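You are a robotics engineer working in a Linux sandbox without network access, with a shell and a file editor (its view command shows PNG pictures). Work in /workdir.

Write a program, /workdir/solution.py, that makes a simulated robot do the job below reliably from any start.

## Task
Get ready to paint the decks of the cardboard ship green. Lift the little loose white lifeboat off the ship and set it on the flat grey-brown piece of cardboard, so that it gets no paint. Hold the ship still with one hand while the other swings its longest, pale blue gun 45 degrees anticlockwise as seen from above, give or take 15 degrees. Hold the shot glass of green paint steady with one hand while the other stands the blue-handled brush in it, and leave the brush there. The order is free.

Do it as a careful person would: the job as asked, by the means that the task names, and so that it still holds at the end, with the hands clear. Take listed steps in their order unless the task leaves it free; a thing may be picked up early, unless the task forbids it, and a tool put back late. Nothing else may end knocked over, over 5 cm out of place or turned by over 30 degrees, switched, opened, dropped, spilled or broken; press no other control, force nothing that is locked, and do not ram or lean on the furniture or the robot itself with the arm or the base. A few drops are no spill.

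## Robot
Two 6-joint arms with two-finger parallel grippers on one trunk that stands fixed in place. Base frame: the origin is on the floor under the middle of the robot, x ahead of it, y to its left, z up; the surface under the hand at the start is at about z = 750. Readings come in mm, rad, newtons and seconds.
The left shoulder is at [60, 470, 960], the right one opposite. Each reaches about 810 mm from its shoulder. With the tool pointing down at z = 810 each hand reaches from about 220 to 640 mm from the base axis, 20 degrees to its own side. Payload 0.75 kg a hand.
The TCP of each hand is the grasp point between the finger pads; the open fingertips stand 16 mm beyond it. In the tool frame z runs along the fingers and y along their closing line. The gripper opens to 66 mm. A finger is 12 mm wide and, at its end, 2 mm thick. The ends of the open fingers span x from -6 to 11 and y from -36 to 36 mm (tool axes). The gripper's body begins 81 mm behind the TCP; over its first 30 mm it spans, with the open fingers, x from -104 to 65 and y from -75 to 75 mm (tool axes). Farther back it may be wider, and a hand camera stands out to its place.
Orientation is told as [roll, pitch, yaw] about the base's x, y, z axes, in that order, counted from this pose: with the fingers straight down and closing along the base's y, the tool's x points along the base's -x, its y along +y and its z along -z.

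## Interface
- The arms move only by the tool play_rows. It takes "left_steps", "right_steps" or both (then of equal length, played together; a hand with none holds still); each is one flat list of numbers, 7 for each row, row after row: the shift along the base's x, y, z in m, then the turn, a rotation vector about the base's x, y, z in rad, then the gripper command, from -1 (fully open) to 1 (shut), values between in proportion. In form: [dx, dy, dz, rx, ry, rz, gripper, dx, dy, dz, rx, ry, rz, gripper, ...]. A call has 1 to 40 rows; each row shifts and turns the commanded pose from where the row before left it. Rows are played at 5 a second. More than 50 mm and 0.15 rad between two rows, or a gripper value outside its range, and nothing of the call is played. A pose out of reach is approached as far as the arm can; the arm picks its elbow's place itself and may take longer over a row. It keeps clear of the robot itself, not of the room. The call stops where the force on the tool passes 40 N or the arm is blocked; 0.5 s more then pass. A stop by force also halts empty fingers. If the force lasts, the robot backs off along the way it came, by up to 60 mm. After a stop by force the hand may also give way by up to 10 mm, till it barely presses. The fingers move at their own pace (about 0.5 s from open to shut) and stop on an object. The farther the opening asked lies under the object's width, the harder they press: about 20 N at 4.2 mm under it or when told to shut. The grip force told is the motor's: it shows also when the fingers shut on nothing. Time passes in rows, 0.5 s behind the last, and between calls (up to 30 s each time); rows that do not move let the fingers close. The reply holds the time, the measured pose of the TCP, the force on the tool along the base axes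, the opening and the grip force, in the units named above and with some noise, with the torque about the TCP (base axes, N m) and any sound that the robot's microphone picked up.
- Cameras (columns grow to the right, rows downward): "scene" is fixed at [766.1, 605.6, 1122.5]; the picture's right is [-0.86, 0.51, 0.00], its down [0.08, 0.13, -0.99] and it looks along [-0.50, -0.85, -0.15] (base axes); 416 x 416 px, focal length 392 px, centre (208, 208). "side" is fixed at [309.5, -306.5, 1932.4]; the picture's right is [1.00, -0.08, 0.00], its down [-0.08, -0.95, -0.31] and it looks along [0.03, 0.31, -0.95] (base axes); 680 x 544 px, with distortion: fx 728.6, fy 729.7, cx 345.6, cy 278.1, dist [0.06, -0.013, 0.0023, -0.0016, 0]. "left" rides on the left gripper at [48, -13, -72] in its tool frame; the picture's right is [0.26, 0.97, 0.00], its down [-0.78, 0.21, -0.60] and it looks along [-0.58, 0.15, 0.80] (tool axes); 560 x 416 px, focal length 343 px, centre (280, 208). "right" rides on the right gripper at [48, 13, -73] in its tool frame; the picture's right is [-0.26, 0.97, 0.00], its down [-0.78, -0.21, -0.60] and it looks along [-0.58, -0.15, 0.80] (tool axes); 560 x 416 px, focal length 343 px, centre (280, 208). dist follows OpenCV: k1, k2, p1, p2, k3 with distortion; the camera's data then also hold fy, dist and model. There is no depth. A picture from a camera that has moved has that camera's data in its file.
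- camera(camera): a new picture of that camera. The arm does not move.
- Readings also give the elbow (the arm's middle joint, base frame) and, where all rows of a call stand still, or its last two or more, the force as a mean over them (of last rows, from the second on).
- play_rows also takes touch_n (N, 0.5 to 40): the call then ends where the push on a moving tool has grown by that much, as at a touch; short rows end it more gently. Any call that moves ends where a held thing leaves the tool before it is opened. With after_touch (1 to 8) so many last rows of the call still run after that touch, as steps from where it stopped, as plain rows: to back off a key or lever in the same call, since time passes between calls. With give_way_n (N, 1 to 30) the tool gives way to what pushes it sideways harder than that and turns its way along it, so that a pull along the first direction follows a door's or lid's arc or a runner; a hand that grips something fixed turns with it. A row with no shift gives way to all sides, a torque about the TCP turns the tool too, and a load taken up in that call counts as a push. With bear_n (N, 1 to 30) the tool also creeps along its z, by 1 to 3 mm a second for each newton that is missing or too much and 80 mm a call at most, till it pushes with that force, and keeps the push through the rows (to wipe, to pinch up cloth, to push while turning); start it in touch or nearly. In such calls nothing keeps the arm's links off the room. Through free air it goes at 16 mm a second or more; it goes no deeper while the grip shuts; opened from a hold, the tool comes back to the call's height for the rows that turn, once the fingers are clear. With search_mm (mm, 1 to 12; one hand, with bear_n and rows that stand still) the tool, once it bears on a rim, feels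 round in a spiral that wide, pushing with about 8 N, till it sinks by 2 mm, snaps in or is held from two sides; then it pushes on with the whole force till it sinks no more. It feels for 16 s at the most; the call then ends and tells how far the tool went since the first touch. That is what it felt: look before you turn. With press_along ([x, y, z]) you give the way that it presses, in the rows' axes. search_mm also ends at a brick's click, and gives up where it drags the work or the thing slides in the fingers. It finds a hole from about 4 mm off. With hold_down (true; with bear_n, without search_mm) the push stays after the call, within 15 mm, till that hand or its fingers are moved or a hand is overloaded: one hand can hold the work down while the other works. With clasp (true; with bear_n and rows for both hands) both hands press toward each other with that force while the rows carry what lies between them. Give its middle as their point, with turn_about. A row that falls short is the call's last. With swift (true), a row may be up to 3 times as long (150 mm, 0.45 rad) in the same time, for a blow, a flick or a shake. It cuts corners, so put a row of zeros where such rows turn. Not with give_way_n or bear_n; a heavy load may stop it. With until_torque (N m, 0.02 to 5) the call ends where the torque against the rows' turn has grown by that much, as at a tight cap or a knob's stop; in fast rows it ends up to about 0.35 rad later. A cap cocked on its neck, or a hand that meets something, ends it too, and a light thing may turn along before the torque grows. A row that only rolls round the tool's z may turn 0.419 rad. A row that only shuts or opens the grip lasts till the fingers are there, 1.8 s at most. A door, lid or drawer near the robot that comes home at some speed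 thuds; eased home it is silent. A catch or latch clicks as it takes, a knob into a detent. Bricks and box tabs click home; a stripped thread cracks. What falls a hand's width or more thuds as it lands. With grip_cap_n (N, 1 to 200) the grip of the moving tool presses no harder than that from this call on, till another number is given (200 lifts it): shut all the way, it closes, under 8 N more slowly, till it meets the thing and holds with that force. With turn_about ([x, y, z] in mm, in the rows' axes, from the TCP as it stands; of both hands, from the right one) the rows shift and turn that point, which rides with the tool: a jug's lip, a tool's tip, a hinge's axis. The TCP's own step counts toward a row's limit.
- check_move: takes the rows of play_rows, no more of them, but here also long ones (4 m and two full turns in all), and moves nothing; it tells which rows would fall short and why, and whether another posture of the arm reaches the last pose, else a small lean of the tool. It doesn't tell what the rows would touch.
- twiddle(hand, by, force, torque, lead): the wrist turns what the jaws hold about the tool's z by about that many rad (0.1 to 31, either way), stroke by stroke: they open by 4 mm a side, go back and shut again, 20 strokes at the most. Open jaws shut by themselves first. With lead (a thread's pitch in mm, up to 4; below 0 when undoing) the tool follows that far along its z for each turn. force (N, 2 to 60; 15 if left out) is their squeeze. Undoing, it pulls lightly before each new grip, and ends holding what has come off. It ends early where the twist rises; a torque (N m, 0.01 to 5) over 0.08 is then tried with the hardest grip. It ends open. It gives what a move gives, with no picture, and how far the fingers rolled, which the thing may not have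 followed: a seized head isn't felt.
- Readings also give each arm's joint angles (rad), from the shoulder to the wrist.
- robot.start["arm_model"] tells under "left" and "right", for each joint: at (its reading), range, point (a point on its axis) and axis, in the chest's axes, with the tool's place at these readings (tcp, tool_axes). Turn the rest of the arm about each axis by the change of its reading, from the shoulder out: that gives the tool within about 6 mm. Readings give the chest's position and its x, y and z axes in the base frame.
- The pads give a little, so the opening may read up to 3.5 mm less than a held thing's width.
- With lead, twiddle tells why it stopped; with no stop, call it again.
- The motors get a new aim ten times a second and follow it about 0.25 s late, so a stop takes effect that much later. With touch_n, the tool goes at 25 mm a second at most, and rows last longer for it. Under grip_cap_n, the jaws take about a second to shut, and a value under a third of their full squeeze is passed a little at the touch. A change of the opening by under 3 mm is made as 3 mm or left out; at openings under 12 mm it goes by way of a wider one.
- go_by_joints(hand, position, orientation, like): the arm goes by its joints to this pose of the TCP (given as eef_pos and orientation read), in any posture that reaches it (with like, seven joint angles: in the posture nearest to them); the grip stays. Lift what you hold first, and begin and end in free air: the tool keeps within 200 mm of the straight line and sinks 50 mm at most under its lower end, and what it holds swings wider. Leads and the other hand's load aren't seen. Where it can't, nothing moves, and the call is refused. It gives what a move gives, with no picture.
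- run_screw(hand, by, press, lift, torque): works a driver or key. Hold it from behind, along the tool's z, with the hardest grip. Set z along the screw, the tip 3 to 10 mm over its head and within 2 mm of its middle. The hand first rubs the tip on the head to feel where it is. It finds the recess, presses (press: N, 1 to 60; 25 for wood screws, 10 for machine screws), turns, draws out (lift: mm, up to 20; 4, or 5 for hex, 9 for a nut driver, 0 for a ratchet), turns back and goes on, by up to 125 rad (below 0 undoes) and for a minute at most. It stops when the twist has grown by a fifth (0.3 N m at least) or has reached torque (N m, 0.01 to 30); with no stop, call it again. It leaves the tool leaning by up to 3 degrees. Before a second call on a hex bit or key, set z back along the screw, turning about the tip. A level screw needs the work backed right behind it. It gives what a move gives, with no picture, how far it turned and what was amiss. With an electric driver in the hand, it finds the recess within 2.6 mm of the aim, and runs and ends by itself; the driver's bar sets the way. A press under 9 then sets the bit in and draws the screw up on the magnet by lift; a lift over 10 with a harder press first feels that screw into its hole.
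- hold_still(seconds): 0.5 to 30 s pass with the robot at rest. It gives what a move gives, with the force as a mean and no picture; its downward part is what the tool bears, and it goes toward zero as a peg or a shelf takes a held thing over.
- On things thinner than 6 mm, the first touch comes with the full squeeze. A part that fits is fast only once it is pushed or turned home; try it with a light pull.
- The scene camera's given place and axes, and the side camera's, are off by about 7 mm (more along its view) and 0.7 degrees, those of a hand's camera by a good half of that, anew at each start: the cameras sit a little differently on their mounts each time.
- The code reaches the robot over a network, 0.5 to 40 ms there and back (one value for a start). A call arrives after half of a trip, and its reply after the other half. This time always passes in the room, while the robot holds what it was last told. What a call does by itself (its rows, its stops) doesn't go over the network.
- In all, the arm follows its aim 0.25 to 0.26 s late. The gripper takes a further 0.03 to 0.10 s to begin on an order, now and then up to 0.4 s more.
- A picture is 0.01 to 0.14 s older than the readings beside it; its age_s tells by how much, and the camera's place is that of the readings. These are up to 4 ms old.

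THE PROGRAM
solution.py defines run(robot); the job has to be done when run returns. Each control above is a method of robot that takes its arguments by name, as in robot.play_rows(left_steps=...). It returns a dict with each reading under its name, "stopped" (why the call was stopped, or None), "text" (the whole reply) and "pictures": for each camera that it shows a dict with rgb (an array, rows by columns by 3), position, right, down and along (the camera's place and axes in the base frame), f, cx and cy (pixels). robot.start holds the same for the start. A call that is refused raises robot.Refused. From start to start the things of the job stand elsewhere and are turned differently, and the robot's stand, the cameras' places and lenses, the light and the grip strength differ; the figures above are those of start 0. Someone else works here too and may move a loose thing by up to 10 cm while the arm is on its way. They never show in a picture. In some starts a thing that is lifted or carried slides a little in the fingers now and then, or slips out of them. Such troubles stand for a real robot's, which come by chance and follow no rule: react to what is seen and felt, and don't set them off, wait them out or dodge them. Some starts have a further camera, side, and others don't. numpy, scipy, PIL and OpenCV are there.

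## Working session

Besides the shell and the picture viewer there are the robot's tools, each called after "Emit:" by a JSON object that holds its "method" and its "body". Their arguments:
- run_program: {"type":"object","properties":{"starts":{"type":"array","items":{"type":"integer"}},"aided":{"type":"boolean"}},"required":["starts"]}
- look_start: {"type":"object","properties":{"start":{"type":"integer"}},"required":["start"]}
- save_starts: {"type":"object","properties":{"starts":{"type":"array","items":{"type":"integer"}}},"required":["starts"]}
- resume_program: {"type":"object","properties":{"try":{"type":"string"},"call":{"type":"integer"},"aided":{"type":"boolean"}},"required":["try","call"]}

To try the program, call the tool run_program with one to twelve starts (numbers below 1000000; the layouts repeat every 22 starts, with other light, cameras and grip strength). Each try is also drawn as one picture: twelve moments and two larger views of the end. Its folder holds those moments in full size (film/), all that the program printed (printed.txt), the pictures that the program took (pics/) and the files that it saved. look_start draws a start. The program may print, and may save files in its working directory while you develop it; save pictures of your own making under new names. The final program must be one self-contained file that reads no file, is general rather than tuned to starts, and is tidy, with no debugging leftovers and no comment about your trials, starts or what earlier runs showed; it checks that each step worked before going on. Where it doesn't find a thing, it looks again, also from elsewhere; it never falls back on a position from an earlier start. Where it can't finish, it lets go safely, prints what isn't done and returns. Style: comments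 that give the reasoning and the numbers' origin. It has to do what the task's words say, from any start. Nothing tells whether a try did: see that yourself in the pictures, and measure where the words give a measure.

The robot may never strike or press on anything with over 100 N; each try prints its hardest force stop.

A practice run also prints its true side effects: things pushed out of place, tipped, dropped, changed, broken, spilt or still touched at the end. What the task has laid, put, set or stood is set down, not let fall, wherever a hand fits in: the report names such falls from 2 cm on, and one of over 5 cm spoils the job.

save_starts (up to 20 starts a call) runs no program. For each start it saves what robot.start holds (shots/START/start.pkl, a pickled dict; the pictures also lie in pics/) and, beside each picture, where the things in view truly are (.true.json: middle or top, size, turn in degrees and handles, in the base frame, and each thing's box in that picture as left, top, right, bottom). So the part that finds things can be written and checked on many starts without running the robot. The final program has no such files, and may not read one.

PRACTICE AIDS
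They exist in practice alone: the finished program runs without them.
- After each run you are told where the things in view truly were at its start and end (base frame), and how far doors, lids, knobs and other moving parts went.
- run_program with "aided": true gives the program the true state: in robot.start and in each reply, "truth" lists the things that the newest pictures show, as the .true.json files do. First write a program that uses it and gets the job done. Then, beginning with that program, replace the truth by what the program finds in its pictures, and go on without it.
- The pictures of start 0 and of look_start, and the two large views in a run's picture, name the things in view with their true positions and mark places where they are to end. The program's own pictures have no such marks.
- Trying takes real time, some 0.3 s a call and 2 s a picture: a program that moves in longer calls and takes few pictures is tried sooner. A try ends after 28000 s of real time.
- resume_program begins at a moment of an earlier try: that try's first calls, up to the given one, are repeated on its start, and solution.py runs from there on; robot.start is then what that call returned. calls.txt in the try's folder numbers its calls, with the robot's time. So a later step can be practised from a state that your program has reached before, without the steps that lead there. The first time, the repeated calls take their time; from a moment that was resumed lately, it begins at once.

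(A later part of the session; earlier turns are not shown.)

```bash
cd /workdir && ls && wc -l src/* dev/*.py && cat src/g_job.py
```

```text
__pycache__
dev
pics
runs
shots
solution.py
src
start0
view
   157 src/a_geometry.py
   376 src/b_views.py
   227 src/c_things.py
    71 src/d_room.py
   187 src/e_arm.py
   148 src/f_search.py
   375 src/g_job.py
    96 dev/ba.py
    85 dev/base0.py
    33 dev/e1.py
    23 dev/e2.py
    22 dev/e3.py
    40 dev/e4.py
    27 dev/e5.py
    21 dev/e6.py
    22 dev/e7.py
    30 dev/err.py
    73 dev/fake.py
    48 dev/fing.py
    51 dev/fit.py
    48 dev/hooks.py
    12 dev/lay.py
    28 dev/lib.py
    11 dev/mont.py
    18 dev/ov.py
    25 dev/plane.py
     6 dev/r1.py
     3 dev/recal.py
    25 dev/rect.py
     9 dev/sh.py
    17 dev/show.py
     8 dev/t1.py
    16 dev/t10.py
    11 dev/t11.py
    12 dev/t12.py
    12 dev/t13.py
    11 dev/t14.py
    10 dev/t15.py
    13 dev/t16.py
    26 dev/t17.py
     6 dev/t18.py
    14 dev/t2.py
    13 dev/t3.py
    19 dev/t4.py
    23 dev/t5.py
    35 dev/t6.py
    17 dev/t7.py
     8 dev/t8.py
    21 dev/t9.py
    19 dev/tab.py
  2608 total


# --------------------------------------------------------------------------------------
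# The job.
# --------------------------------------------------------------------------------------

STANDOFF = 35.0  # the last look is from this far: near, but the fingers are still clear
GENTLE, FIRM = 10.0, 200.0  # grip forces (N): for cardboard and glass, and no limit
# What the fingers read when they hold each thing; their pads give up to 3.5 mm.
WIDTHS = {"lifeboat": (8, 20), "ship": (16, 28), "brush": (3, 10), "glass": (35, 45)}


def low_grasp(point, axes, height):
    """The pose whose fingertips are centred over a point, their low corners this far above it."""
    pose = pose_with(TIP, point, axes)
    corners = pose.to_base(FINGER_OUTLINE[1:3])
    return pose.shifted((point[2] + height - corners[:, 2].min()) * UP)


def straight_in(pose):
    """A way in along the fingers: where the hand takes its last look, and where it ends."""
    return backed(pose, STANDOFF), pose


class Job:
    def __init__(self, robot):
        calibration = Calibration({hand: Chain(robot.start, hand) for hand in ("right", "left")})
        self.room = Room(table=standing(0, 0, TABLE, 0), stand=standing(0, 0, TABLE, 0))
        self.arms = self.right, self.left = [Arm(robot, hand, calibration, self.room)
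                                             for hand in calibration.chains]
        self.right.other, self.left.other = self.left, self.right
        self.eyes = Eyes(self.arms, calibration, self.room)
        self.gun_goal = None

    def close_in(self, arm, name, plan, gap):
        """Brings the fingers round a thing, on the way in that plan gives for where it is. The
        thing may have been moved meanwhile, so the hand looks again from close by."""
        for _ in range(5):
            lookout, pose = plan()
            arm.set_gap(FULL_GAP)
            arm.travel(backed(lookout, STANDOFF))
            arm.line(lookout, step=6)
            seen = self.eyes.note(name, [self.eyes.look(arm)])
            if seen:
                start, end = plan()
                distance, angle = end.apart(pose)
                if distance < 8 and angle < 8 * DEG:
                    arm.set_gap(gap)
                    arm.approach(end, start)
                    return
            arm.line(backed(lookout, STANDOFF))
            if not seen:
                self.eyes.search(name, arm)
        raise Trouble(f"the {name} is never where it was seen before")

    def room_for(self, arm, way, gap, without=()):
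        """The leeway of close_in on this way in."""
        lookout, pose = way
        return min(arm.leeway([pose, pose.toward(lookout, 0.5)], gap, without),
                   arm.leeway([lookout], FULL_GAP, without, 5),
                   arm.leeway([backed(lookout, STANDOFF)], FULL_GAP, without, 15))

    def shut_on(self, arm, name, force):
        arm.set_gap(0, grip_cap_n=force)
        self.check_hold(arm, name)

    def check_hold(self, arm, name):
        if not WIDTHS[name][0] < arm.gap < WIDTHS[name][1]:
            raise Trouble(f"the {arm.hand} fingers are {arm.gap:.0f} mm apart, so they don't hold the {name}")

    def release(self, arm, gap):
        arm.set_gap(gap)
        arm.load = arm.load[:0]
        arm.line(backed(arm.pose, 2 * STANDOFF), step=6)

    # ---- The lifeboat ----

    BOAT_GAP = 28.0  # 6 mm to spare on each side, and narrow enough to fit beside the ship's rail

    def boat_grasp(self):
        """Across the boat, the fingers leaning toward the bow so that the hand clears the mast."""
        arm, boat = self.right, self.room["lifeboat"]
        along = heading(boat)
        along += np.pi * (np.cos(along - arm.bearing(boat.p) - 30 * DEG) < 0)
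        ways = (straight_in(low_grasp(boat.p + shift * level(along), aim(along + flip, tilt * DEG), 2))
                for flip in (0, np.pi) for shift in (0, -6, 6, -12, 12) for tilt in (25, 35, 15, 45, 0))
        return best_of(ways, lambda way: self.room_for(arm, way, self.BOAT_GAP), "to grasp the lifeboat")

    def boat_place(self, grasp, boat):
        """The hand's pose with the boat on the panel, as near its middle as there is room for."""
        arm, panel = self.right, self.room["panel"]
        swing = arm.bearing(panel.p) - arm.bearing(grasp.p)
        spots = sorted(itertools.product((0, 20, -20, 35, -35), (0, 12, -12)), key=np.linalg.norm)
        poses = (pose_with(grasp.to_own(boat.p), panel.to_base([x, y, PANEL + 1]), about_z(swing + more * DEG) @ grasp.R)
                 for x, y in spots for more in (0, -15, 15, -30, 30, -45, 45))

        def leeway(pose):
            return arm.leeway([pose, pose.shifted(20 * UP), backed(pose, 2 * STANDOFF)], self.BOAT_GAP, ["table"], 12)

        return best_of(poses, leeway, "to set the lifeboat down")

    def carry_low(self, arm, end):
        """Sideways off the ship, then down and on close over the table, round what is in the way."""
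        start = arm.pose
        onward, margin = azimuth_of(end.p - start.p), min(12, arm.clearance(arm.joints) - 1)

        def routes():
            for rise, distance, veer in itertools.product((0, 60), (0, 90, 130, 180), (0, 30, -30, 60, -60, 90)):
                out = start.shifted(distance * level(onward + veer * DEG))
                yield [start, out, out.shifted((end.p[2] + rise - out.p[2]) * UP), end.shifted(rise * UP), end]

        def leeway(route):
            return arm.leeway([pose for a, b in zip(route, route[1:]) for pose in between(a, b, 20)], margin=margin)

        route = best_of(routes(), leeway, "to carry the lifeboat")
        for a, b in zip(route, route[1:]):
            if max(a.apart(b)) > 0.01:
                arm.line(b, step=14)

    def boat_is_on_panel(self):
        boat = self.eyes.search("lifeboat", self.right)
        if boat.p[2] > self.room["table"].p[2] + DECK / 2 or not self.eyes.note("panel", [self.eyes.last]):
            return False
        ends = self.room["panel"].to_own(boat.to_base([(-22, 0, 0), (22, 0, 0)]))
        return (np.abs(ends[:, :2]) < [67, 37]).all()  # 8 mm inside the panel's edges

    def move_lifeboat(self):
        arm = self.right
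        if "panel" not in self.room:
            self.eyes.search("panel", arm)
        if self.boat_is_on_panel():
            return
        self.close_in(arm, "lifeboat", self.boat_grasp, self.BOAT_GAP)
        self.shut_on(arm, "lifeboat", GENTLE)
        grasp, boat = arm.pose, self.room["lifeboat"]
        arm.source, arm.load = grasp, moved(rod((-17, 0, 6), (17, 0, 6), 6, 4), grasp.relate(boat))
        try:
            arm.line(backed(grasp, 8).shifted(10 * UP), step=4)
            for _ in range(4):
                place, panel = self.boat_place(grasp, boat), self.room["panel"]
                self.carry_low(arm, place.shifted(20 * UP))
                self.eyes.note("panel", [self.eyes.look(arm)])
                if panel.apart(self.room["panel"])[0] < 15:
                    break
            self.check_hold(arm, "lifeboat")
            arm.approach(place)
        finally:  # set down or lost, it is to be sought under the hand
            self.room["lifeboat"] = standing(*self.eyes.on_table(arm.pose.p), 0)
        self.release(arm, self.BOAT_GAP)
        arm.set_gap(FULL_GAP)
        if not self.boat_is_on_panel():
            raise Trouble("the lifeboat is not seen to lie within the cardboard's edges")

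    # ---- The gun ----

    TOWER_GAP = 44.0  # the tower is 22 mm wide
    BARREL_GAPS = 26.0, 13.0  # to go round the barrel, and to push it without squeezing it

    def gun_angle(self):
        return wrap(heading(self.room["gun"]) - heading(self.room["ship"]))

    def tower_grasp(self):
        """From astern round the tower, between the bridge (105 mm up) and the platform (147)."""
        ship = self.room["ship"]
        ways = (straight_in(pose_with(np.array([2, 0, 5]), ship.to_base([-11, 1.2, 125]),
                                      aim(heading(ship) - skew * DEG, tilt * DEG)))
                for skew in (0, 4, 8) for tilt in (65, 60, 70))
        return best_of(ways, lambda way: self.room_for(self.right, way, self.TOWER_GAP), "to hold the ship")

    def straddle(self, angle, axes):
        """The pose with the barrel, were it turned on by an angle, 10 mm deep between the fingers
        and 20 mm from its muzzle. Of the axes only the roll changes, to keep the fingers along it."""
        gun = self.room["gun"].carry(standing(0, 0, 0, angle))
        across = unit(np.cross(gun.R @ (barrel(1) - barrel(0)), axes[:, 2]))
        across *= np.sign(across @ axes[:, 1])
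        return pose_with(TIP - [0, 0, 10], gun.to_base(barrel(55)), np.c_[np.cross(across, axes[:, 2]), across, axes[:, 2]])

    def push_barrel(self):
        arm, (wide, narrow) = self.left, self.BARREL_GAPS
        angle = self.gun_goal - self.gun_angle()
        facing = heading(self.room["gun"]) + angle / 2 + np.pi

        def leeway(axes):
            return min(self.room_for(arm, straight_in(self.straddle(share * angle, axes)), wide, ["gun"])
                       for share in (0, 0.5, 1))

        axes = best_of((aim(facing + more * DEG, tilt * DEG) for more in (0, 10, 20, 30, 40) for tilt in (35, 45, 52)),
                       leeway, "to swing the gun")
        self.close_in(arm, "gun", lambda: straight_in(self.straddle(0, axes)), wide)
        arm.set_gap(narrow)
        angle = self.gun_goal - self.gun_angle()
        arc = np.linspace(0, angle + np.sign(angle) * 3 * DEG, 14)[1:]  # 3 degrees go into the fingers' play
        try:
            arm.follow([arm.posture(self.straddle(part, axes)) for part in arc], learn=0.7)
        finally:
            self.room["gun"] = self.room["gun"].carry(standing(0, 0, 0, angle))
        self.release(arm, wide)
        arm.set_gap(FULL_GAP)

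    def swing_gun(self):
        if self.gun_goal is None:
            if "gun" not in self.room:
                self.eyes.search("gun", self.left)
            self.gun_goal = self.gun_angle() + 45 * DEG
        self.eyes.search("ship", self.right)
        self.close_in(self.right, "ship", self.tower_grasp, self.TOWER_GAP)
        self.shut_on(self.right, "ship", GENTLE)
        for _ in range(3):
            self.push_barrel()
            self.eyes.search("gun", self.left)
            if abs(self.gun_goal - self.gun_angle()) < 7 * DEG:  # half of what is allowed
                self.release(self.right, self.TOWER_GAP)
                return
        raise Trouble(f"the gun is still {abs(self.gun_goal - self.gun_angle()) / DEG:.0f} degrees off")

    # ---- The brush ----

    BRUSH_GAP = 30.0

    def brush_grasp(self):
        """Like a pen, near its balance point: the fingers lean toward the bristles."""
        brush = self.room["brush"]
        ways = (straight_in(low_grasp(brush.to_base([along, 0, -BRUSH_AXIS]), aim(heading(brush), tilt * DEG), 0.8))
                for along in (10, -10, 30, -35, 45) for tilt in (25, 32, 18, 10))
        return best_of(ways, lambda way: self.room_for(self.right, way, self.BRUSH_GAP, ["brush"]), "to grasp the brush")

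    def glass_grasp(self, azimuth, tilt):
        """From the side, so that the mouth stays free. The last look is a steeper one: from the
        rim's own height there is no telling how far away the glass is."""
        middle = self.room["glass"].to_base([0, 0, 34])
        return (pose_with(np.array([-5, 0, 55]), middle, aim(azimuth, 32 * DEG)),
                pose_with(np.array([3, 0, 4]), middle, aim(azimuth, tilt)))

    def dip_poses(self, held, spin, toward):
        """The right hand's poses with the brush over the glass, upright in it, and leaning."""
        upright = np.c_[-UP, np.cross(level(spin), -UP), level(spin)]
        poses = []
        for back, height, lean in ((0, 72, 0), (0, 20, 0), (6, 9, 26 * DEG)):
            axes = turn(lean * np.cross(UP, level(toward))) @ upright @ held.R.T
            tip = self.room["glass"].p - back * level(toward) + height * UP
            poses.append(pose_with(held.to_base(BRUSH_TIP), tip, axes))
        return poses

    def dip_plan(self, held):
        """Directions for both hands that leave them the most room."""
        right, left, glass = self.right, self.left, self.room["glass"]
        apart = ["glass", "table", "other arm"]
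        holds = []
        for more, tilt in itertools.product(range(-60, 61, 15), (64, 56)):
            direction = left.bearing(glass.p) + more * DEG, tilt * DEG
            lookout, pose = self.glass_grasp(*direction)
            spare = left.leeway([pose, pose.toward(lookout, 0.5), lookout, backed(pose, 2 * STANDOFF)], FULL_GAP, apart)
            if spare > 0:
                holds.append((spare, direction, left.spheres(left.solve(pose), FULL_GAP)))
        best, most = None, 0
        for spin, side in itertools.product(np.arange(0, 360, 10) * DEG, (0, np.pi)):
            poses = self.dip_poses(held, spin, spin + side)
            spare = right.leeway(poses + [backed(poses[-1], 2 * STANDOFF)], 44, apart)
            if spare > most:
                spheres = np.concatenate([right.spheres(right.solve(pose), 44) for pose in poses])
                spheres = spheres[np.linalg.norm(spheres[:, :3] - glass.p, axis=1) > 100]
                for hold_spare, direction, hold in holds:
                    least = min(spare, hold_spare, gap_between(spheres, hold))
                    if least > most:
                        best, most = ((spin, spin + side), direction), least
        if best is None:
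            raise Trouble("there is no room to stand the brush in the glass")
        return best

    def pick_up_brush(self):
        """Returns the brush's pose in the hand, its z along the fingers' closing line."""
        arm = self.right
        self.eyes.search("brush", arm)
        self.close_in(arm, "brush", self.brush_grasp, self.BRUSH_GAP)
        self.shut_on(arm, "brush", FIRM)
        arm.source, lying = arm.pose, arm.pose.relate(self.room.pop("brush"))
        along = unit(lying.R[:, 0] * [1, 0, 1])
        held = Pose(lying.p * [1, 0, 1], np.c_[along, np.cross([0, 1, 0], along), [0, 1, 0]])
        arm.load = moved(rod((-124, 0, 0), (123, 0, 0), 4, 20), held)
        self.eyes.look(arm)
        arm.line(arm.source.shifted(60 * UP), step=6)
        self.check_hold(arm, "brush")
        self.eyes.look(arm)
        return held

    def hold_glass(self, direction):
        arm = self.left
        self.close_in(arm, "glass", lambda: self.glass_grasp(*direction), FULL_GAP)
        self.shut_on(arm, "glass", GENTLE)
        # The fingers have drawn the glass midway between them.
        glass, across = self.room["glass"], arm.pose.R[:, 1] * [1, 1, 0]
        self.room["glass"] = glass.shifted(across * (across @ (arm.pose.p - glass.p)))

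    def check_brush(self, held, over):
        """Where the brush is in the hand now; it may have slid. The left camera sees the bristles
        over the glass, and seeing them at two places tells how far away they are."""
        right, views = self.right, []
        for aside in (12, -12):
            right.line(over.shifted(aside * self.left.pose.R[:, 1]), step=6)
            own = self.eyes.look(right)
            views.append(self.eyes.look(self.left).seen_by(right.pose))
        found, fit = HELD_BRUSH_RODS.fit(views + [own.seen_by(right.pose)], held, (15, 0), 12 * DEG, 1.5)
        print(" in hand", held.to_own(found.to_base(BRUSH_TIP)) - BRUSH_TIP, round(fit, 2))
        return held

    def stand_brush(self):
        right, left = self.right, self.left
        left.park()
        held = self.pick_up_brush()
        dip, direction = self.dip_plan(held)
        self.hold_glass(direction)
        over = self.dip_poses(held, *dip)[0]
        right.travel(over.shifted(30 * UP))
        held = self.check_brush(held, over)
        over, inside, leaning = self.dip_poses(held, *dip)
        right.line(over, step=6)
        right.approach(inside, over)
        right.approach(leaning)
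        self.eyes.look(left)
        self.room["brush"] = leaning.carry(held)
        for gap in (14, 20, 27, 35):
            right.set_gap(gap)
        self.eyes.look(left)
        self.release(right, 44)
        right.set_gap(FULL_GAP)
        self.eyes.look(left)
        self.eyes.look(right)
        self.release(left, FULL_GAP)
        self.eyes.look(left)

    # ---- All of it ----

    def let_go(self, arm):
        """After trouble: lays back what the hand still carries, opens it and withdraws it."""
        if len(arm.load) and 3 < arm.gap < 20:
            arm.line(arm.pose.shifted(60 * UP))
            arm.travel(arm.source.shifted(40 * UP))
            arm.approach(arm.source)
        arm.load = arm.load[:0]
        if arm.grip > -1 or arm.clearance(arm.joints) < 10:
            self.release(arm, min(arm.gap + 20, FULL_GAP))
        arm.set_gap(FULL_GAP)

    def attempt(self, step, times):
        """Whether the step worked at one of so many tries."""
        for _ in range(times):
            try:
                step()
                return True
            except Trouble as trouble:
                print("Trouble:", trouble)
                for arm in self.arms:
                    try:
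                        self.let_go(arm)
                    except Trouble as more:
                        print("Trouble in letting go:", more)
        return False

    def work(self):
        """Returns what is not done. The brush comes last, as it stands high and is easily knocked."""
        steps = {"the lifeboat is not on the cardboard": self.move_lifeboat,
                 "the gun is not swung by 45 degrees": self.swing_gun,
                 "the brush does not stand in the glass": self.stand_brush}
        if self.attempt(self.eyes.survey, 2):
            ship = self.room["ship"]
            self.room["lifeboat"] = Pose(ship.to_base([-152, 0, DECK]), ship.R)
            steps = {what: step for what, step in steps.items() if not self.attempt(step, 4)}
        for arm in self.arms:
            self.attempt(arm.park, 2)
        return list(steps)


def run(robot):
    undone = Job(robot).work()
    print("Not done: " + "; ".join(undone) + "." if undone else "All three steps are done and checked.")
```

```bash
cd /workdir && cat src/f_search.py
```

```text
# --------------------------------------------------------------------------------------
# Looking for the things.
# --------------------------------------------------------------------------------------

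# Where the right hand looks from at first, mirrored for the left: place, then azimuth, tilt
# and roll in degrees. All are well over the mast, and each joint turns between them.
SURVEY = [((290, -230, 1030), 70, -12, 0), ((330, -190, 1010), 50, 5, -40), ((400, -260, 1020), 100, 12, 10),
          ((330, -50, 1015), 5, 10, 20), ((260, -90, 1040), 60, -15, 50), ((350, -340, 1050), 20, -8, -20)]
# The part of the table in front of both arms: its middle and half its size.
FIELD, FIELD_REACH = (430, -60), (290, 340)
MOVED = (120, 120)  # someone may move a thing by 10 cm
# The point of each thing to look at, and from how far all that is needed of it is in the picture.
SIGHTS = {"ship": ((-70, 0, 70), 170), "gun": (barrel(45), 150), "lifeboat": ((0, 0, 0), 140),
          "panel": ((0, 0, 0), 170), "brush": ((60, 0, 0), 190), "glass": ((0, 0, 25), 150)}


class Eyes:
    """Keeps the room up to date. Each finder takes views, a centre and a reach, and gives the
    thing's pose or None. The least fits lie about midway between those of the thing in a poor
    view and those of the best other spot on the table."""

    def __init__(self, arms, calibration, room):
        self.arms, self.calibration, self.room = arms, calibration, room
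        self.last = None  # the newest view
        self.finders = {"ship": self.ship, "gun": self.gun, "lifeboat": self.lifeboat,
                        "panel": self.panel, "brush": self.brush, "glass": self.glass}

    def on_table(self, place):
        return np.array([place[0], place[1], self.calibration.table])

    def ship(self, views, centre, reach):
        if "ship" in self.room:
            pose, fit = SHIP_EDGES.fit(views, self.room["ship"], (6, 6), 3 * DEG, 2)
            if fit > 0.42:
                return pose
        pose, rough = SHIP_COLOURS.spot(views, self.on_table(centre), np.add(reach, 150),
                                        np.arange(0, 360, 4) * DEG, 4)
        pose, fit = SHIP_EDGES.fit(views, pose, (12, 12), 5 * DEG, 3)
        return pose if rough > 0.6 and fit > 0.42 else None

    def gun(self, views, centre, reach):
        # From ahead, few of the ship's edges show; a barrel that fits then vouches for its old place.
        ship = self.ship(views, centre, reach) or self.room.get("ship")
        if ship:
            pose, _ = BARREL.fit(views, Pose(ship.to_base(GUN_PIVOT), ship.R), (0, 0), 100 * DEG, 2)
            pose, fit = BARREL.fit(views, pose, (0, 3), 0, 1)
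            if fit > 0.3:
                self.room["ship"] = ship
                return pose

    def lifeboat(self, views, centre, reach):
        """On the aft deck, on the panel, or fallen somewhere on the table."""
        def places():
            deck = self.room["ship"].to_base([-152, 0, DECK])
            if any(view.sees(deck) for view in views) and self.note("ship", views):
                ship = self.room["ship"]
                yield Pose(ship.to_base([-152, 0, DECK]), ship.R), (40, 24)
            if "panel" in self.room:
                yield self.room["panel"].shifted(PANEL * UP), (66, 40)
            yield BOAT_COLOURS.spot(views, self.on_table(centre), reach, np.arange(0, 180, 10) * DEG, 2)[0], (6, 6)

        for middle, extent in places():
            pose, fit = BOAT_EDGES.fit(views, middle, extent, np.pi, 2)
            if fit > 0.33:
                return pose

    def panel(self, views, centre, reach):
        pose, fit = PANEL_COLOURS.spot(views, self.on_table(centre), reach, np.arange(0, 180, 5) * DEG, 3)
        if "panel" in self.room:
            # A view of only a part fits many places; the old one stands unless it fits clearly worse.
            old = self.room["panel"]
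            near, near_fit = PANEL_COLOURS.spot(views, old.p, (5, 5), [heading(old)], 3)
            if near_fit > fit - 0.05:
                pose, fit = near, near_fit
        return pose if fit > 0.22 else None

    def brush(self, views, centre, reach):
        pose, _ = BRUSH_COLOURS.spot(views, self.on_table(centre), reach, np.arange(0, 360, 2) * DEG, 2)
        pose, fit = BRUSH_RODS.fit(views, pose.shifted(BRUSH_AXIS * UP), (6, 4), 2 * DEG, 1)
        # Unless the bristles are seen, the handle alone may be taken the wrong way round.
        if fit > 0.35 and BRISTLES.fit(views, pose)[1] > 0.3:
            return pose

    def glass(self, views, centre, reach):
        pose, rough = GLASS_COLOURS.spot(views, self.on_table(centre), reach, [0], 2)
        pose, fit = GLASS_EDGES.fit(views, pose, (8, 8), 0, 1)
        return pose if rough > 0.3 and fit > 0.4 else None

    def tour(self, arm, round_):
        """Brings the hand to each of the survey's viewpoints; each round has other ones."""
        for (x, y, z), azimuth, tilt, roll in SURVEY:
            place = np.array([x, arm.side * (y + 10) - 10, z + 15 * round_])
            arm.travel(Pose(place, aim(arm.side * (azimuth - 12 * round_) * DEG, tilt * DEG, arm.side * roll * DEG)))
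            yield

    def survey(self):
        """Calibrates both arms and finds what stands on the table."""
        views, names = [], ("ship", "gun", "panel", "brush", "glass")
        for round_ in range(3):
            for arm in self.arms:
                arm.other.park()
                views += [arm.picture() for _ in self.tour(arm, round_)]
            self.arms[-1].park()
            self.calibration.start(views)
            self.room["table"] = standing(0, 0, self.calibration.table, 0)
            # A good calibration leaves the fingertips about 1 mm in doubt.
            sound = all(self.calibration.uncertainty(arm.hand, arm.joints) < 3 for arm in self.arms)
            if sound and all([self.note(name, views, FIELD, FIELD_REACH) for name in names]):
                return
        if not sound or "ship" not in self.room:
            raise Trouble("the cameras don't show the table and the ship well enough")

    def note(self, name, views, centre=None, reach=MOVED):
        """Seeks a thing in these views, near its last place unless told otherwise."""
        pose = self.finders[name](views, self.room[name].p if centre is None else centre, reach)
        if pose:
            self.room[name] = pose
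        return pose

    def look(self, arm):
        view = self.last = arm.picture()
        self.calibration.add(view)
        arm.bias = self.calibration.tool_in(view).p - arm.chain.pose(arm.joints).p
        return view

    def look_at(self, arm, point, distance=150, aside=0.0):
        """A view of a point this far ahead of the fingers, in the free part of the picture."""
        ahead = np.array([-0.35, 0, 1]) * distance
        options = (pose_with(ahead, point, aim(arm.bearing(point) + arm.side * (aside + more) * DEG, tilt * DEG))
                   for more in (0, 20, -20, 40) for tilt in (20, 35, 5, 45))
        arm.travel(best_of(options, lambda pose: arm.leeway([pose], margin=TRANSIT), "to look from"))
        return self.look(arm)

    def search(self, name, arm):
        """Looks round a thing's last place from several sides, and then over the whole field."""
        views = []
        if name in self.room:
            point, distance = SIGHTS[name]
            for farther, aside in ((1, 15), (1.4, -15), (1.2, 50)):
                views.append(self.look_at(arm, self.room[name].to_base(point), farther * distance, aside))
                if self.note(name, views[-1:]) or len(views) > 1 and self.note(name, views, reach=(250, 250)):
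                    return self.room[name]
        views += [self.look(arm) for _ in self.tour(arm, 0)]
        if not self.note(name, views, FIELD, FIELD_REACH):
            raise Trouble(f"the {name} is not to be seen")
        return self.room[name]
```

Emit:
{"method": "run_program", "body": {"starts": [0,1,2,4,7,10], "aided": true}}

```text
start 0: the program ran to its end; ended at 357 s after 239 calls; force stops 0; side effects: none; picture: runs/014_start0/film.png
truly, at the start (base frame, mm): lifeboat middle [570.0, -118.0, 806.0], turned -90.0 degrees; cardboard test panel middle [235.0, 43.0, 751.0], turned -88.0 degrees; cardboard ship middle [585.0, 34.0, 843.0], turned -96.0 degrees; gun turret middle [593.0, 121.0, 849.0], turned to 0.0 degrees (shut 0.0, open 70.0); shot glass of paint middle [416.0, 53.0, 775.0], turned -105.0 degrees; flat paint brush middle [459.0, -113.0, 754.0], turned 83.0 degrees; dryer switch middle [565.0, -716.0, 800.0], slid to -0.0 (shut 0.0, open 22.0); red flag middle [584.0, 12.0, 938.0], turned -96.0 degrees; red paint pot cap middle [560.0, -515.0, 798.0], turned -90.0 degrees; round paint brush middle [465.0, -496.0, 753.0], turned 88.0 degrees; hair dryer middle [586.0, -673.0, 778.0], turned -90.0 degrees; red paint pot middle [560.0, -515.0, 775.0], turned -90.0 degrees
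truly, at the end (base frame, mm): lifeboat middle [236.0, 42.0, 757.0], turned -54.0 degrees; cardboard test panel middle [235.0, 43.0, 751.0], turned -88.0 degrees; cardboard ship middle [584.0, 35.0, 843.0], turned -96.0 degrees; gun turret middle [583.0, 119.0, 849.0], turned to 41.3 degrees (shut 0.0, open 70.0); shot glass of paint middle [416.0, 53.0, 775.0], turned -105.0 degrees; flat paint brush middle [364.0, 44.0, 868.0], turned 9.0 degrees; round paint brush middle [465.0, -496.0, 753.0], turned 88.0 degrees; red paint pot cap middle [560.0, -515.0, 798.0], turned -90.0 degrees; empty shot glass middle [540.0, -425.0, 775.0], turned -90.0 degrees; red paint pot middle [560.0, -515.0, 775.0], turned -90.0 degrees; sponge middle [505.0, -325.0, 766.0]
truly, parts that move: gun turret turns from 0 (shut) to 70 (open) degrees: 0 at the start, -0.1 to 41.3 on the way, 41.3 at the end; dryer switch slides from 0 (shut) to 22 (open) mm: -0 at the start, -0 to -0 on the way, -0 at the end; lamp arm turns from 0 (shut) to 35 (open) degrees: 0 at the start, 0 to 0 on the way, 0 at the end
All three steps are done and checked.

start 1: the program ran to its end; ended at 345 s after 226 calls; force stops 0; side effects: none; picture: runs/014_start1/film.png
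truly, at the start (base frame, mm): lifeboat middle [570.0, -168.0, 806.0], turned -90.0 degrees; cardboard test panel middle [295.0, -187.0, 751.0], turned -91.0 degrees; cardboard ship middle [585.0, -16.0, 843.0], turned -96.0 degrees; gun turret middle [593.0, 71.0, 849.0], turned to 0.0 degrees (shut 0.0, open 70.0); shot glass of paint middle [409.0, 24.0, 775.0], turned -75.0 degrees; flat paint brush middle [429.0, -181.0, 754.0], turned 87.0 degrees; red flag middle [584.0, -38.0, 938.0], turned -96.0 degrees; sponge middle [505.0, -375.0, 766.0]
truly, at the end (base frame, mm): lifeboat middle [289.0, -188.0, 757.0], turned -68.0 degrees; cardboard test panel middle [295.0, -187.0, 751.0], turned -91.0 degrees; cardboard ship middle [585.0, -15.0, 843.0], turned -96.0 degrees; gun turret middle [583.0, 69.0, 849.0], turned to 43.0 degrees (shut 0.0, open 70.0); shot glass of paint middle [410.0, 23.0, 775.0], turned -75.0 degrees; flat paint brush middle [357.0, 22.0, 867.0], turned 1.0 degrees; round paint brush middle [465.0, -546.0, 753.0], turned 88.0 degrees; red paint pot cap middle [560.0, -565.0, 798.0], turned -90.0 degrees; empty shot glass middle [540.0, -475.0, 775.0], turned -90.0 degrees; sponge middle [505.0, -375.0, 766.0]; red paint pot middle [560.0, -565.0, 775.0], turned -90.0 degrees
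truly, parts that move: gun turret turns from 0 (shut) to 70 (open) degrees: 0 at the start, -0.1 to 43 on the way, 43 at the end; lamp arm turns from 0 (shut) to 35 (open) degrees: 0 at the start, 0 to 0 on the way, 0 at the end
All three steps are done and checked.

start 2: the program ran to its end; ended at 342 s after 227 calls; force stops 0; side effects: none; picture: runs/014_start2/film.png
truly, at the start (base frame, mm): lifeboat middle [570.0, -118.0, 806.0], turned -90.0 degrees; cardboard test panel middle [256.0, 12.0, 751.0], turned 101.0 degrees; cardboard ship middle [585.0, 34.0, 843.0], turned -96.0 degrees; gun turret middle [593.0, 121.0, 849.0], turned to 0.0 degrees (shut 0.0, open 70.0); shot glass of paint middle [391.0, 107.0, 775.0], turned 154.0 degrees; flat paint brush middle [327.0, -146.0, 754.0], turned 3.0 degrees; red flag middle [584.0, 12.0, 938.0], turned -96.0 degrees
truly, at the end (base frame, mm): lifeboat middle [251.0, 12.0, 757.0], turned -57.0 degrees; cardboard test panel middle [256.0, 12.0, 751.0], turned 101.0 degrees; cardboard ship middle [585.0, 35.0, 843.0], turned -96.0 degrees; gun turret middle [582.0, 118.0, 849.0], turned to 44.9 degrees (shut 0.0, open 70.0); shot glass of paint middle [391.0, 107.0, 775.0], turned 154.0 degrees; flat paint brush middle [339.0, 100.0, 867.0], turned 6.0 degrees; round paint brush middle [465.0, -496.0, 753.0], turned 88.0 degrees; red paint pot cap middle [560.0, -515.0, 798.0], turned -90.0 degrees; empty shot glass middle [540.0, -425.0, 775.0], turned -90.0 degrees; red paint pot middle [560.0, -515.0, 775.0], turned -90.0 degrees; sponge middle [505.0, -325.0, 766.0]
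truly, parts that move: gun turret turns from 0 (shut) to 70 (open) degrees: 0 at the start, 0 to 44.9 on the way, 44.9 at the end; lamp arm turns from 0 (shut) to 35 (open) degrees: 0 at the start, 0 to 0 on the way, 0 at the end
All three steps are done and checked.

start 4: the program ran to its end; ended at 375 s after 250 calls; force stops 0; side effects: none; picture: runs/014_start4/film.png
truly, at the start (base frame, mm): lifeboat middle [520.0, -118.0, 806.0], turned -90.0 degrees; cardboard test panel middle [243.0, 2.0, 751.0], turned -168.0 degrees; cardboard ship middle [535.0, 34.0, 843.0], turned -96.0 degrees; gun turret middle [543.0, 121.0, 849.0], turned to 0.0 degrees (shut 0.0, open 70.0); shot glass of paint middle [383.0, 68.0, 775.0], turned -61.0 degrees; flat paint brush middle [387.0, -131.0, 754.0], turned -81.0 degrees; red flag middle [534.0, 12.0, 938.0], turned -96.0 degrees; sponge middle [455.0, -325.0, 766.0]
truly, at the end (base frame, mm): lifeboat middle [243.0, 7.0, 757.0], turned -59.0 degrees; cardboard test panel middle [243.0, 2.0, 751.0], turned -168.0 degrees; cardboard ship middle [535.0, 35.0, 843.0], turned -96.0 degrees; gun turret middle [532.0, 119.0, 849.0], turned to 46.6 degrees (shut 0.0, open 70.0); shot glass of paint middle [385.0, 67.0, 775.0], turned -60.0 degrees; flat paint brush middle [333.0, 70.0, 868.0], turned -1.0 degrees; round paint brush middle [415.0, -496.0, 753.0], turned 88.0 degrees; red paint pot cap middle [510.0, -515.0, 798.0], turned -90.0 degrees; empty shot glass middle [490.0, -425.0, 775.0], turned -90.0 degrees; red paint pot middle [510.0, -515.0, 775.0], turned -90.0 degrees; sponge middle [455.0, -325.0, 766.0]; lamp arm middle [634.0, 418.0, 1353.0], turned to 0.0 degrees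 (shut 0.0, open 35.0); grey paint pot cap middle [620.0, -500.0, 798.0], turned -90.0 degrees; rinse jar middle [590.0, -360.0, 792.0], turned -90.0 degrees
truly, parts that move: gun turret turns from 0 (shut) to 70 (open) degrees: 0 at the start, -0.1 to 46.6 on the way, 46.6 at the end; lamp arm turns from 0 (shut) to 35 (open) degrees: 0 at the start, 0 to 0 on the way, 0 at the end
All three steps are done and checked.

start 7: the program ran to its end; ended at 355 s after 227 calls; force stops 0; side effects: none; picture: runs/014_start7/film.png
truly, at the start (base frame, mm): lifeboat middle [520.0, -168.0, 806.0], turned -90.0 degrees; cardboard test panel middle [229.0, -161.0, 751.0], turned 0.0 degrees; cardboard ship middle [535.0, -16.0, 843.0], turned -96.0 degrees; gun turret middle [543.0, 71.0, 849.0], turned to 0.0 degrees (shut 0.0, open 70.0); shot glass of paint middle [330.0, -27.0, 775.0], turned 86.0 degrees; flat paint brush middle [342.0, -274.0, 754.0], turned -3.0 degrees; red flag middle [534.0, -38.0, 938.0], turned -96.0 degrees; sponge middle [455.0, -375.0, 766.0]
truly, at the end (base frame, mm): lifeboat middle [232.0, -158.0, 757.0], turned -47.0 degrees; cardboard test panel middle [229.0, -161.0, 751.0], turned 0.0 degrees; cardboard ship middle [536.0, -14.0, 843.0], turned -96.0 degrees; gun turret middle [533.0, 69.0, 849.0], turned to 47.7 degrees (shut 0.0, open 70.0); shot glass of paint middle [331.0, -28.0, 775.0], turned 86.0 degrees; flat paint brush middle [384.0, -7.0, 866.0], turned -161.0 degrees; round paint brush middle [415.0, -546.0, 753.0], turned 88.0 degrees; red paint pot cap middle [510.0, -565.0, 798.0], turned -90.0 degrees; empty shot glass middle [490.0, -475.0, 775.0], turned -90.0 degrees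; sponge middle [455.0, -375.0, 766.0]; red paint pot middle [510.0, -565.0, 775.0], turned -90.0 degrees; rinse jar middle [590.0, -410.0, 792.0], turned -90.0 degrees; grey paint pot cap middle [620.0, -550.0, 798.0], turned -90.0 degrees
truly, parts that move: gun turret turns from 0 (shut) to 70 (open) degrees: 0 at the start, 0 to 47.7 on the way, 47.7 at the end; lamp arm turns from 0 (shut) to 35 (open) degrees: 0 at the start, 0 to 0 on the way, 0 at the end
All three steps are done and checked.

start 10: the program ran to its end; ended at 359 s after 236 calls; force stops 0; side effects: none; picture: runs/014_start10/film.png
truly, at the start (base frame, mm): lifeboat middle [570.0, -168.0, 806.0], turned -90.0 degrees; cardboard test panel middle [296.0, -85.0, 751.0], turned -31.0 degrees; cardboard ship middle [585.0, -16.0, 843.0], turned -96.0 degrees; gun turret middle [593.0, 71.0, 849.0], turned to 0.0 degrees (shut 0.0, open 70.0); shot glass of paint middle [436.0, 150.0, 775.0], turned -173.0 degrees; flat paint brush middle [459.0, -163.0, 754.0], turned 83.0 degrees; red flag middle [584.0, -38.0, 938.0], turned -96.0 degrees; round paint brush middle [465.0, -546.0, 753.0], turned 88.0 degrees; red paint pot cap middle [560.0, -565.0, 798.0], turned -90.0 degrees
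truly, at the end (base frame, mm): lifeboat middle [292.0, -85.0, 757.0], turned -71.0 degrees; cardboard test panel middle [296.0, -85.0, 751.0], turned -31.0 degrees; cardboard ship middle [584.0, -13.0, 843.0], turned -97.0 degrees; gun turret middle [583.0, 70.0, 849.0], turned to 48.4 degrees (shut 0.0, open 70.0); shot glass of paint middle [436.0, 151.0, 775.0], turned -173.0 degrees; flat paint brush middle [383.0, 150.0, 868.0], turned -1.0 degrees; round paint brush middle [465.0, -546.0, 753.0], turned 88.0 degrees; red paint pot cap middle [560.0, -565.0, 798.0], turned -90.0 degrees; sponge middle [505.0, -375.0, 766.0]; empty shot glass middle [540.0, -475.0, 775.0], turned -90.0 degrees; red paint pot middle [560.0, -565.0, 775.0], turned -90.0 degrees
truly, parts that move: gun turret turns from 0 (shut) to 70 (open) degrees: 0 at the start, -1.2 to 48.4 on the way, 48.4 at the end; lamp arm turns from 0 (shut) to 35 (open) degrees: 0 at the start, 0 to 0 on the way, 0 at the end; dryer switch slides from 0 (shut) to 22 (open) mm: -0 at the start, -0 to -0 on the way, -0 at the end
All three steps are done and checked.
```

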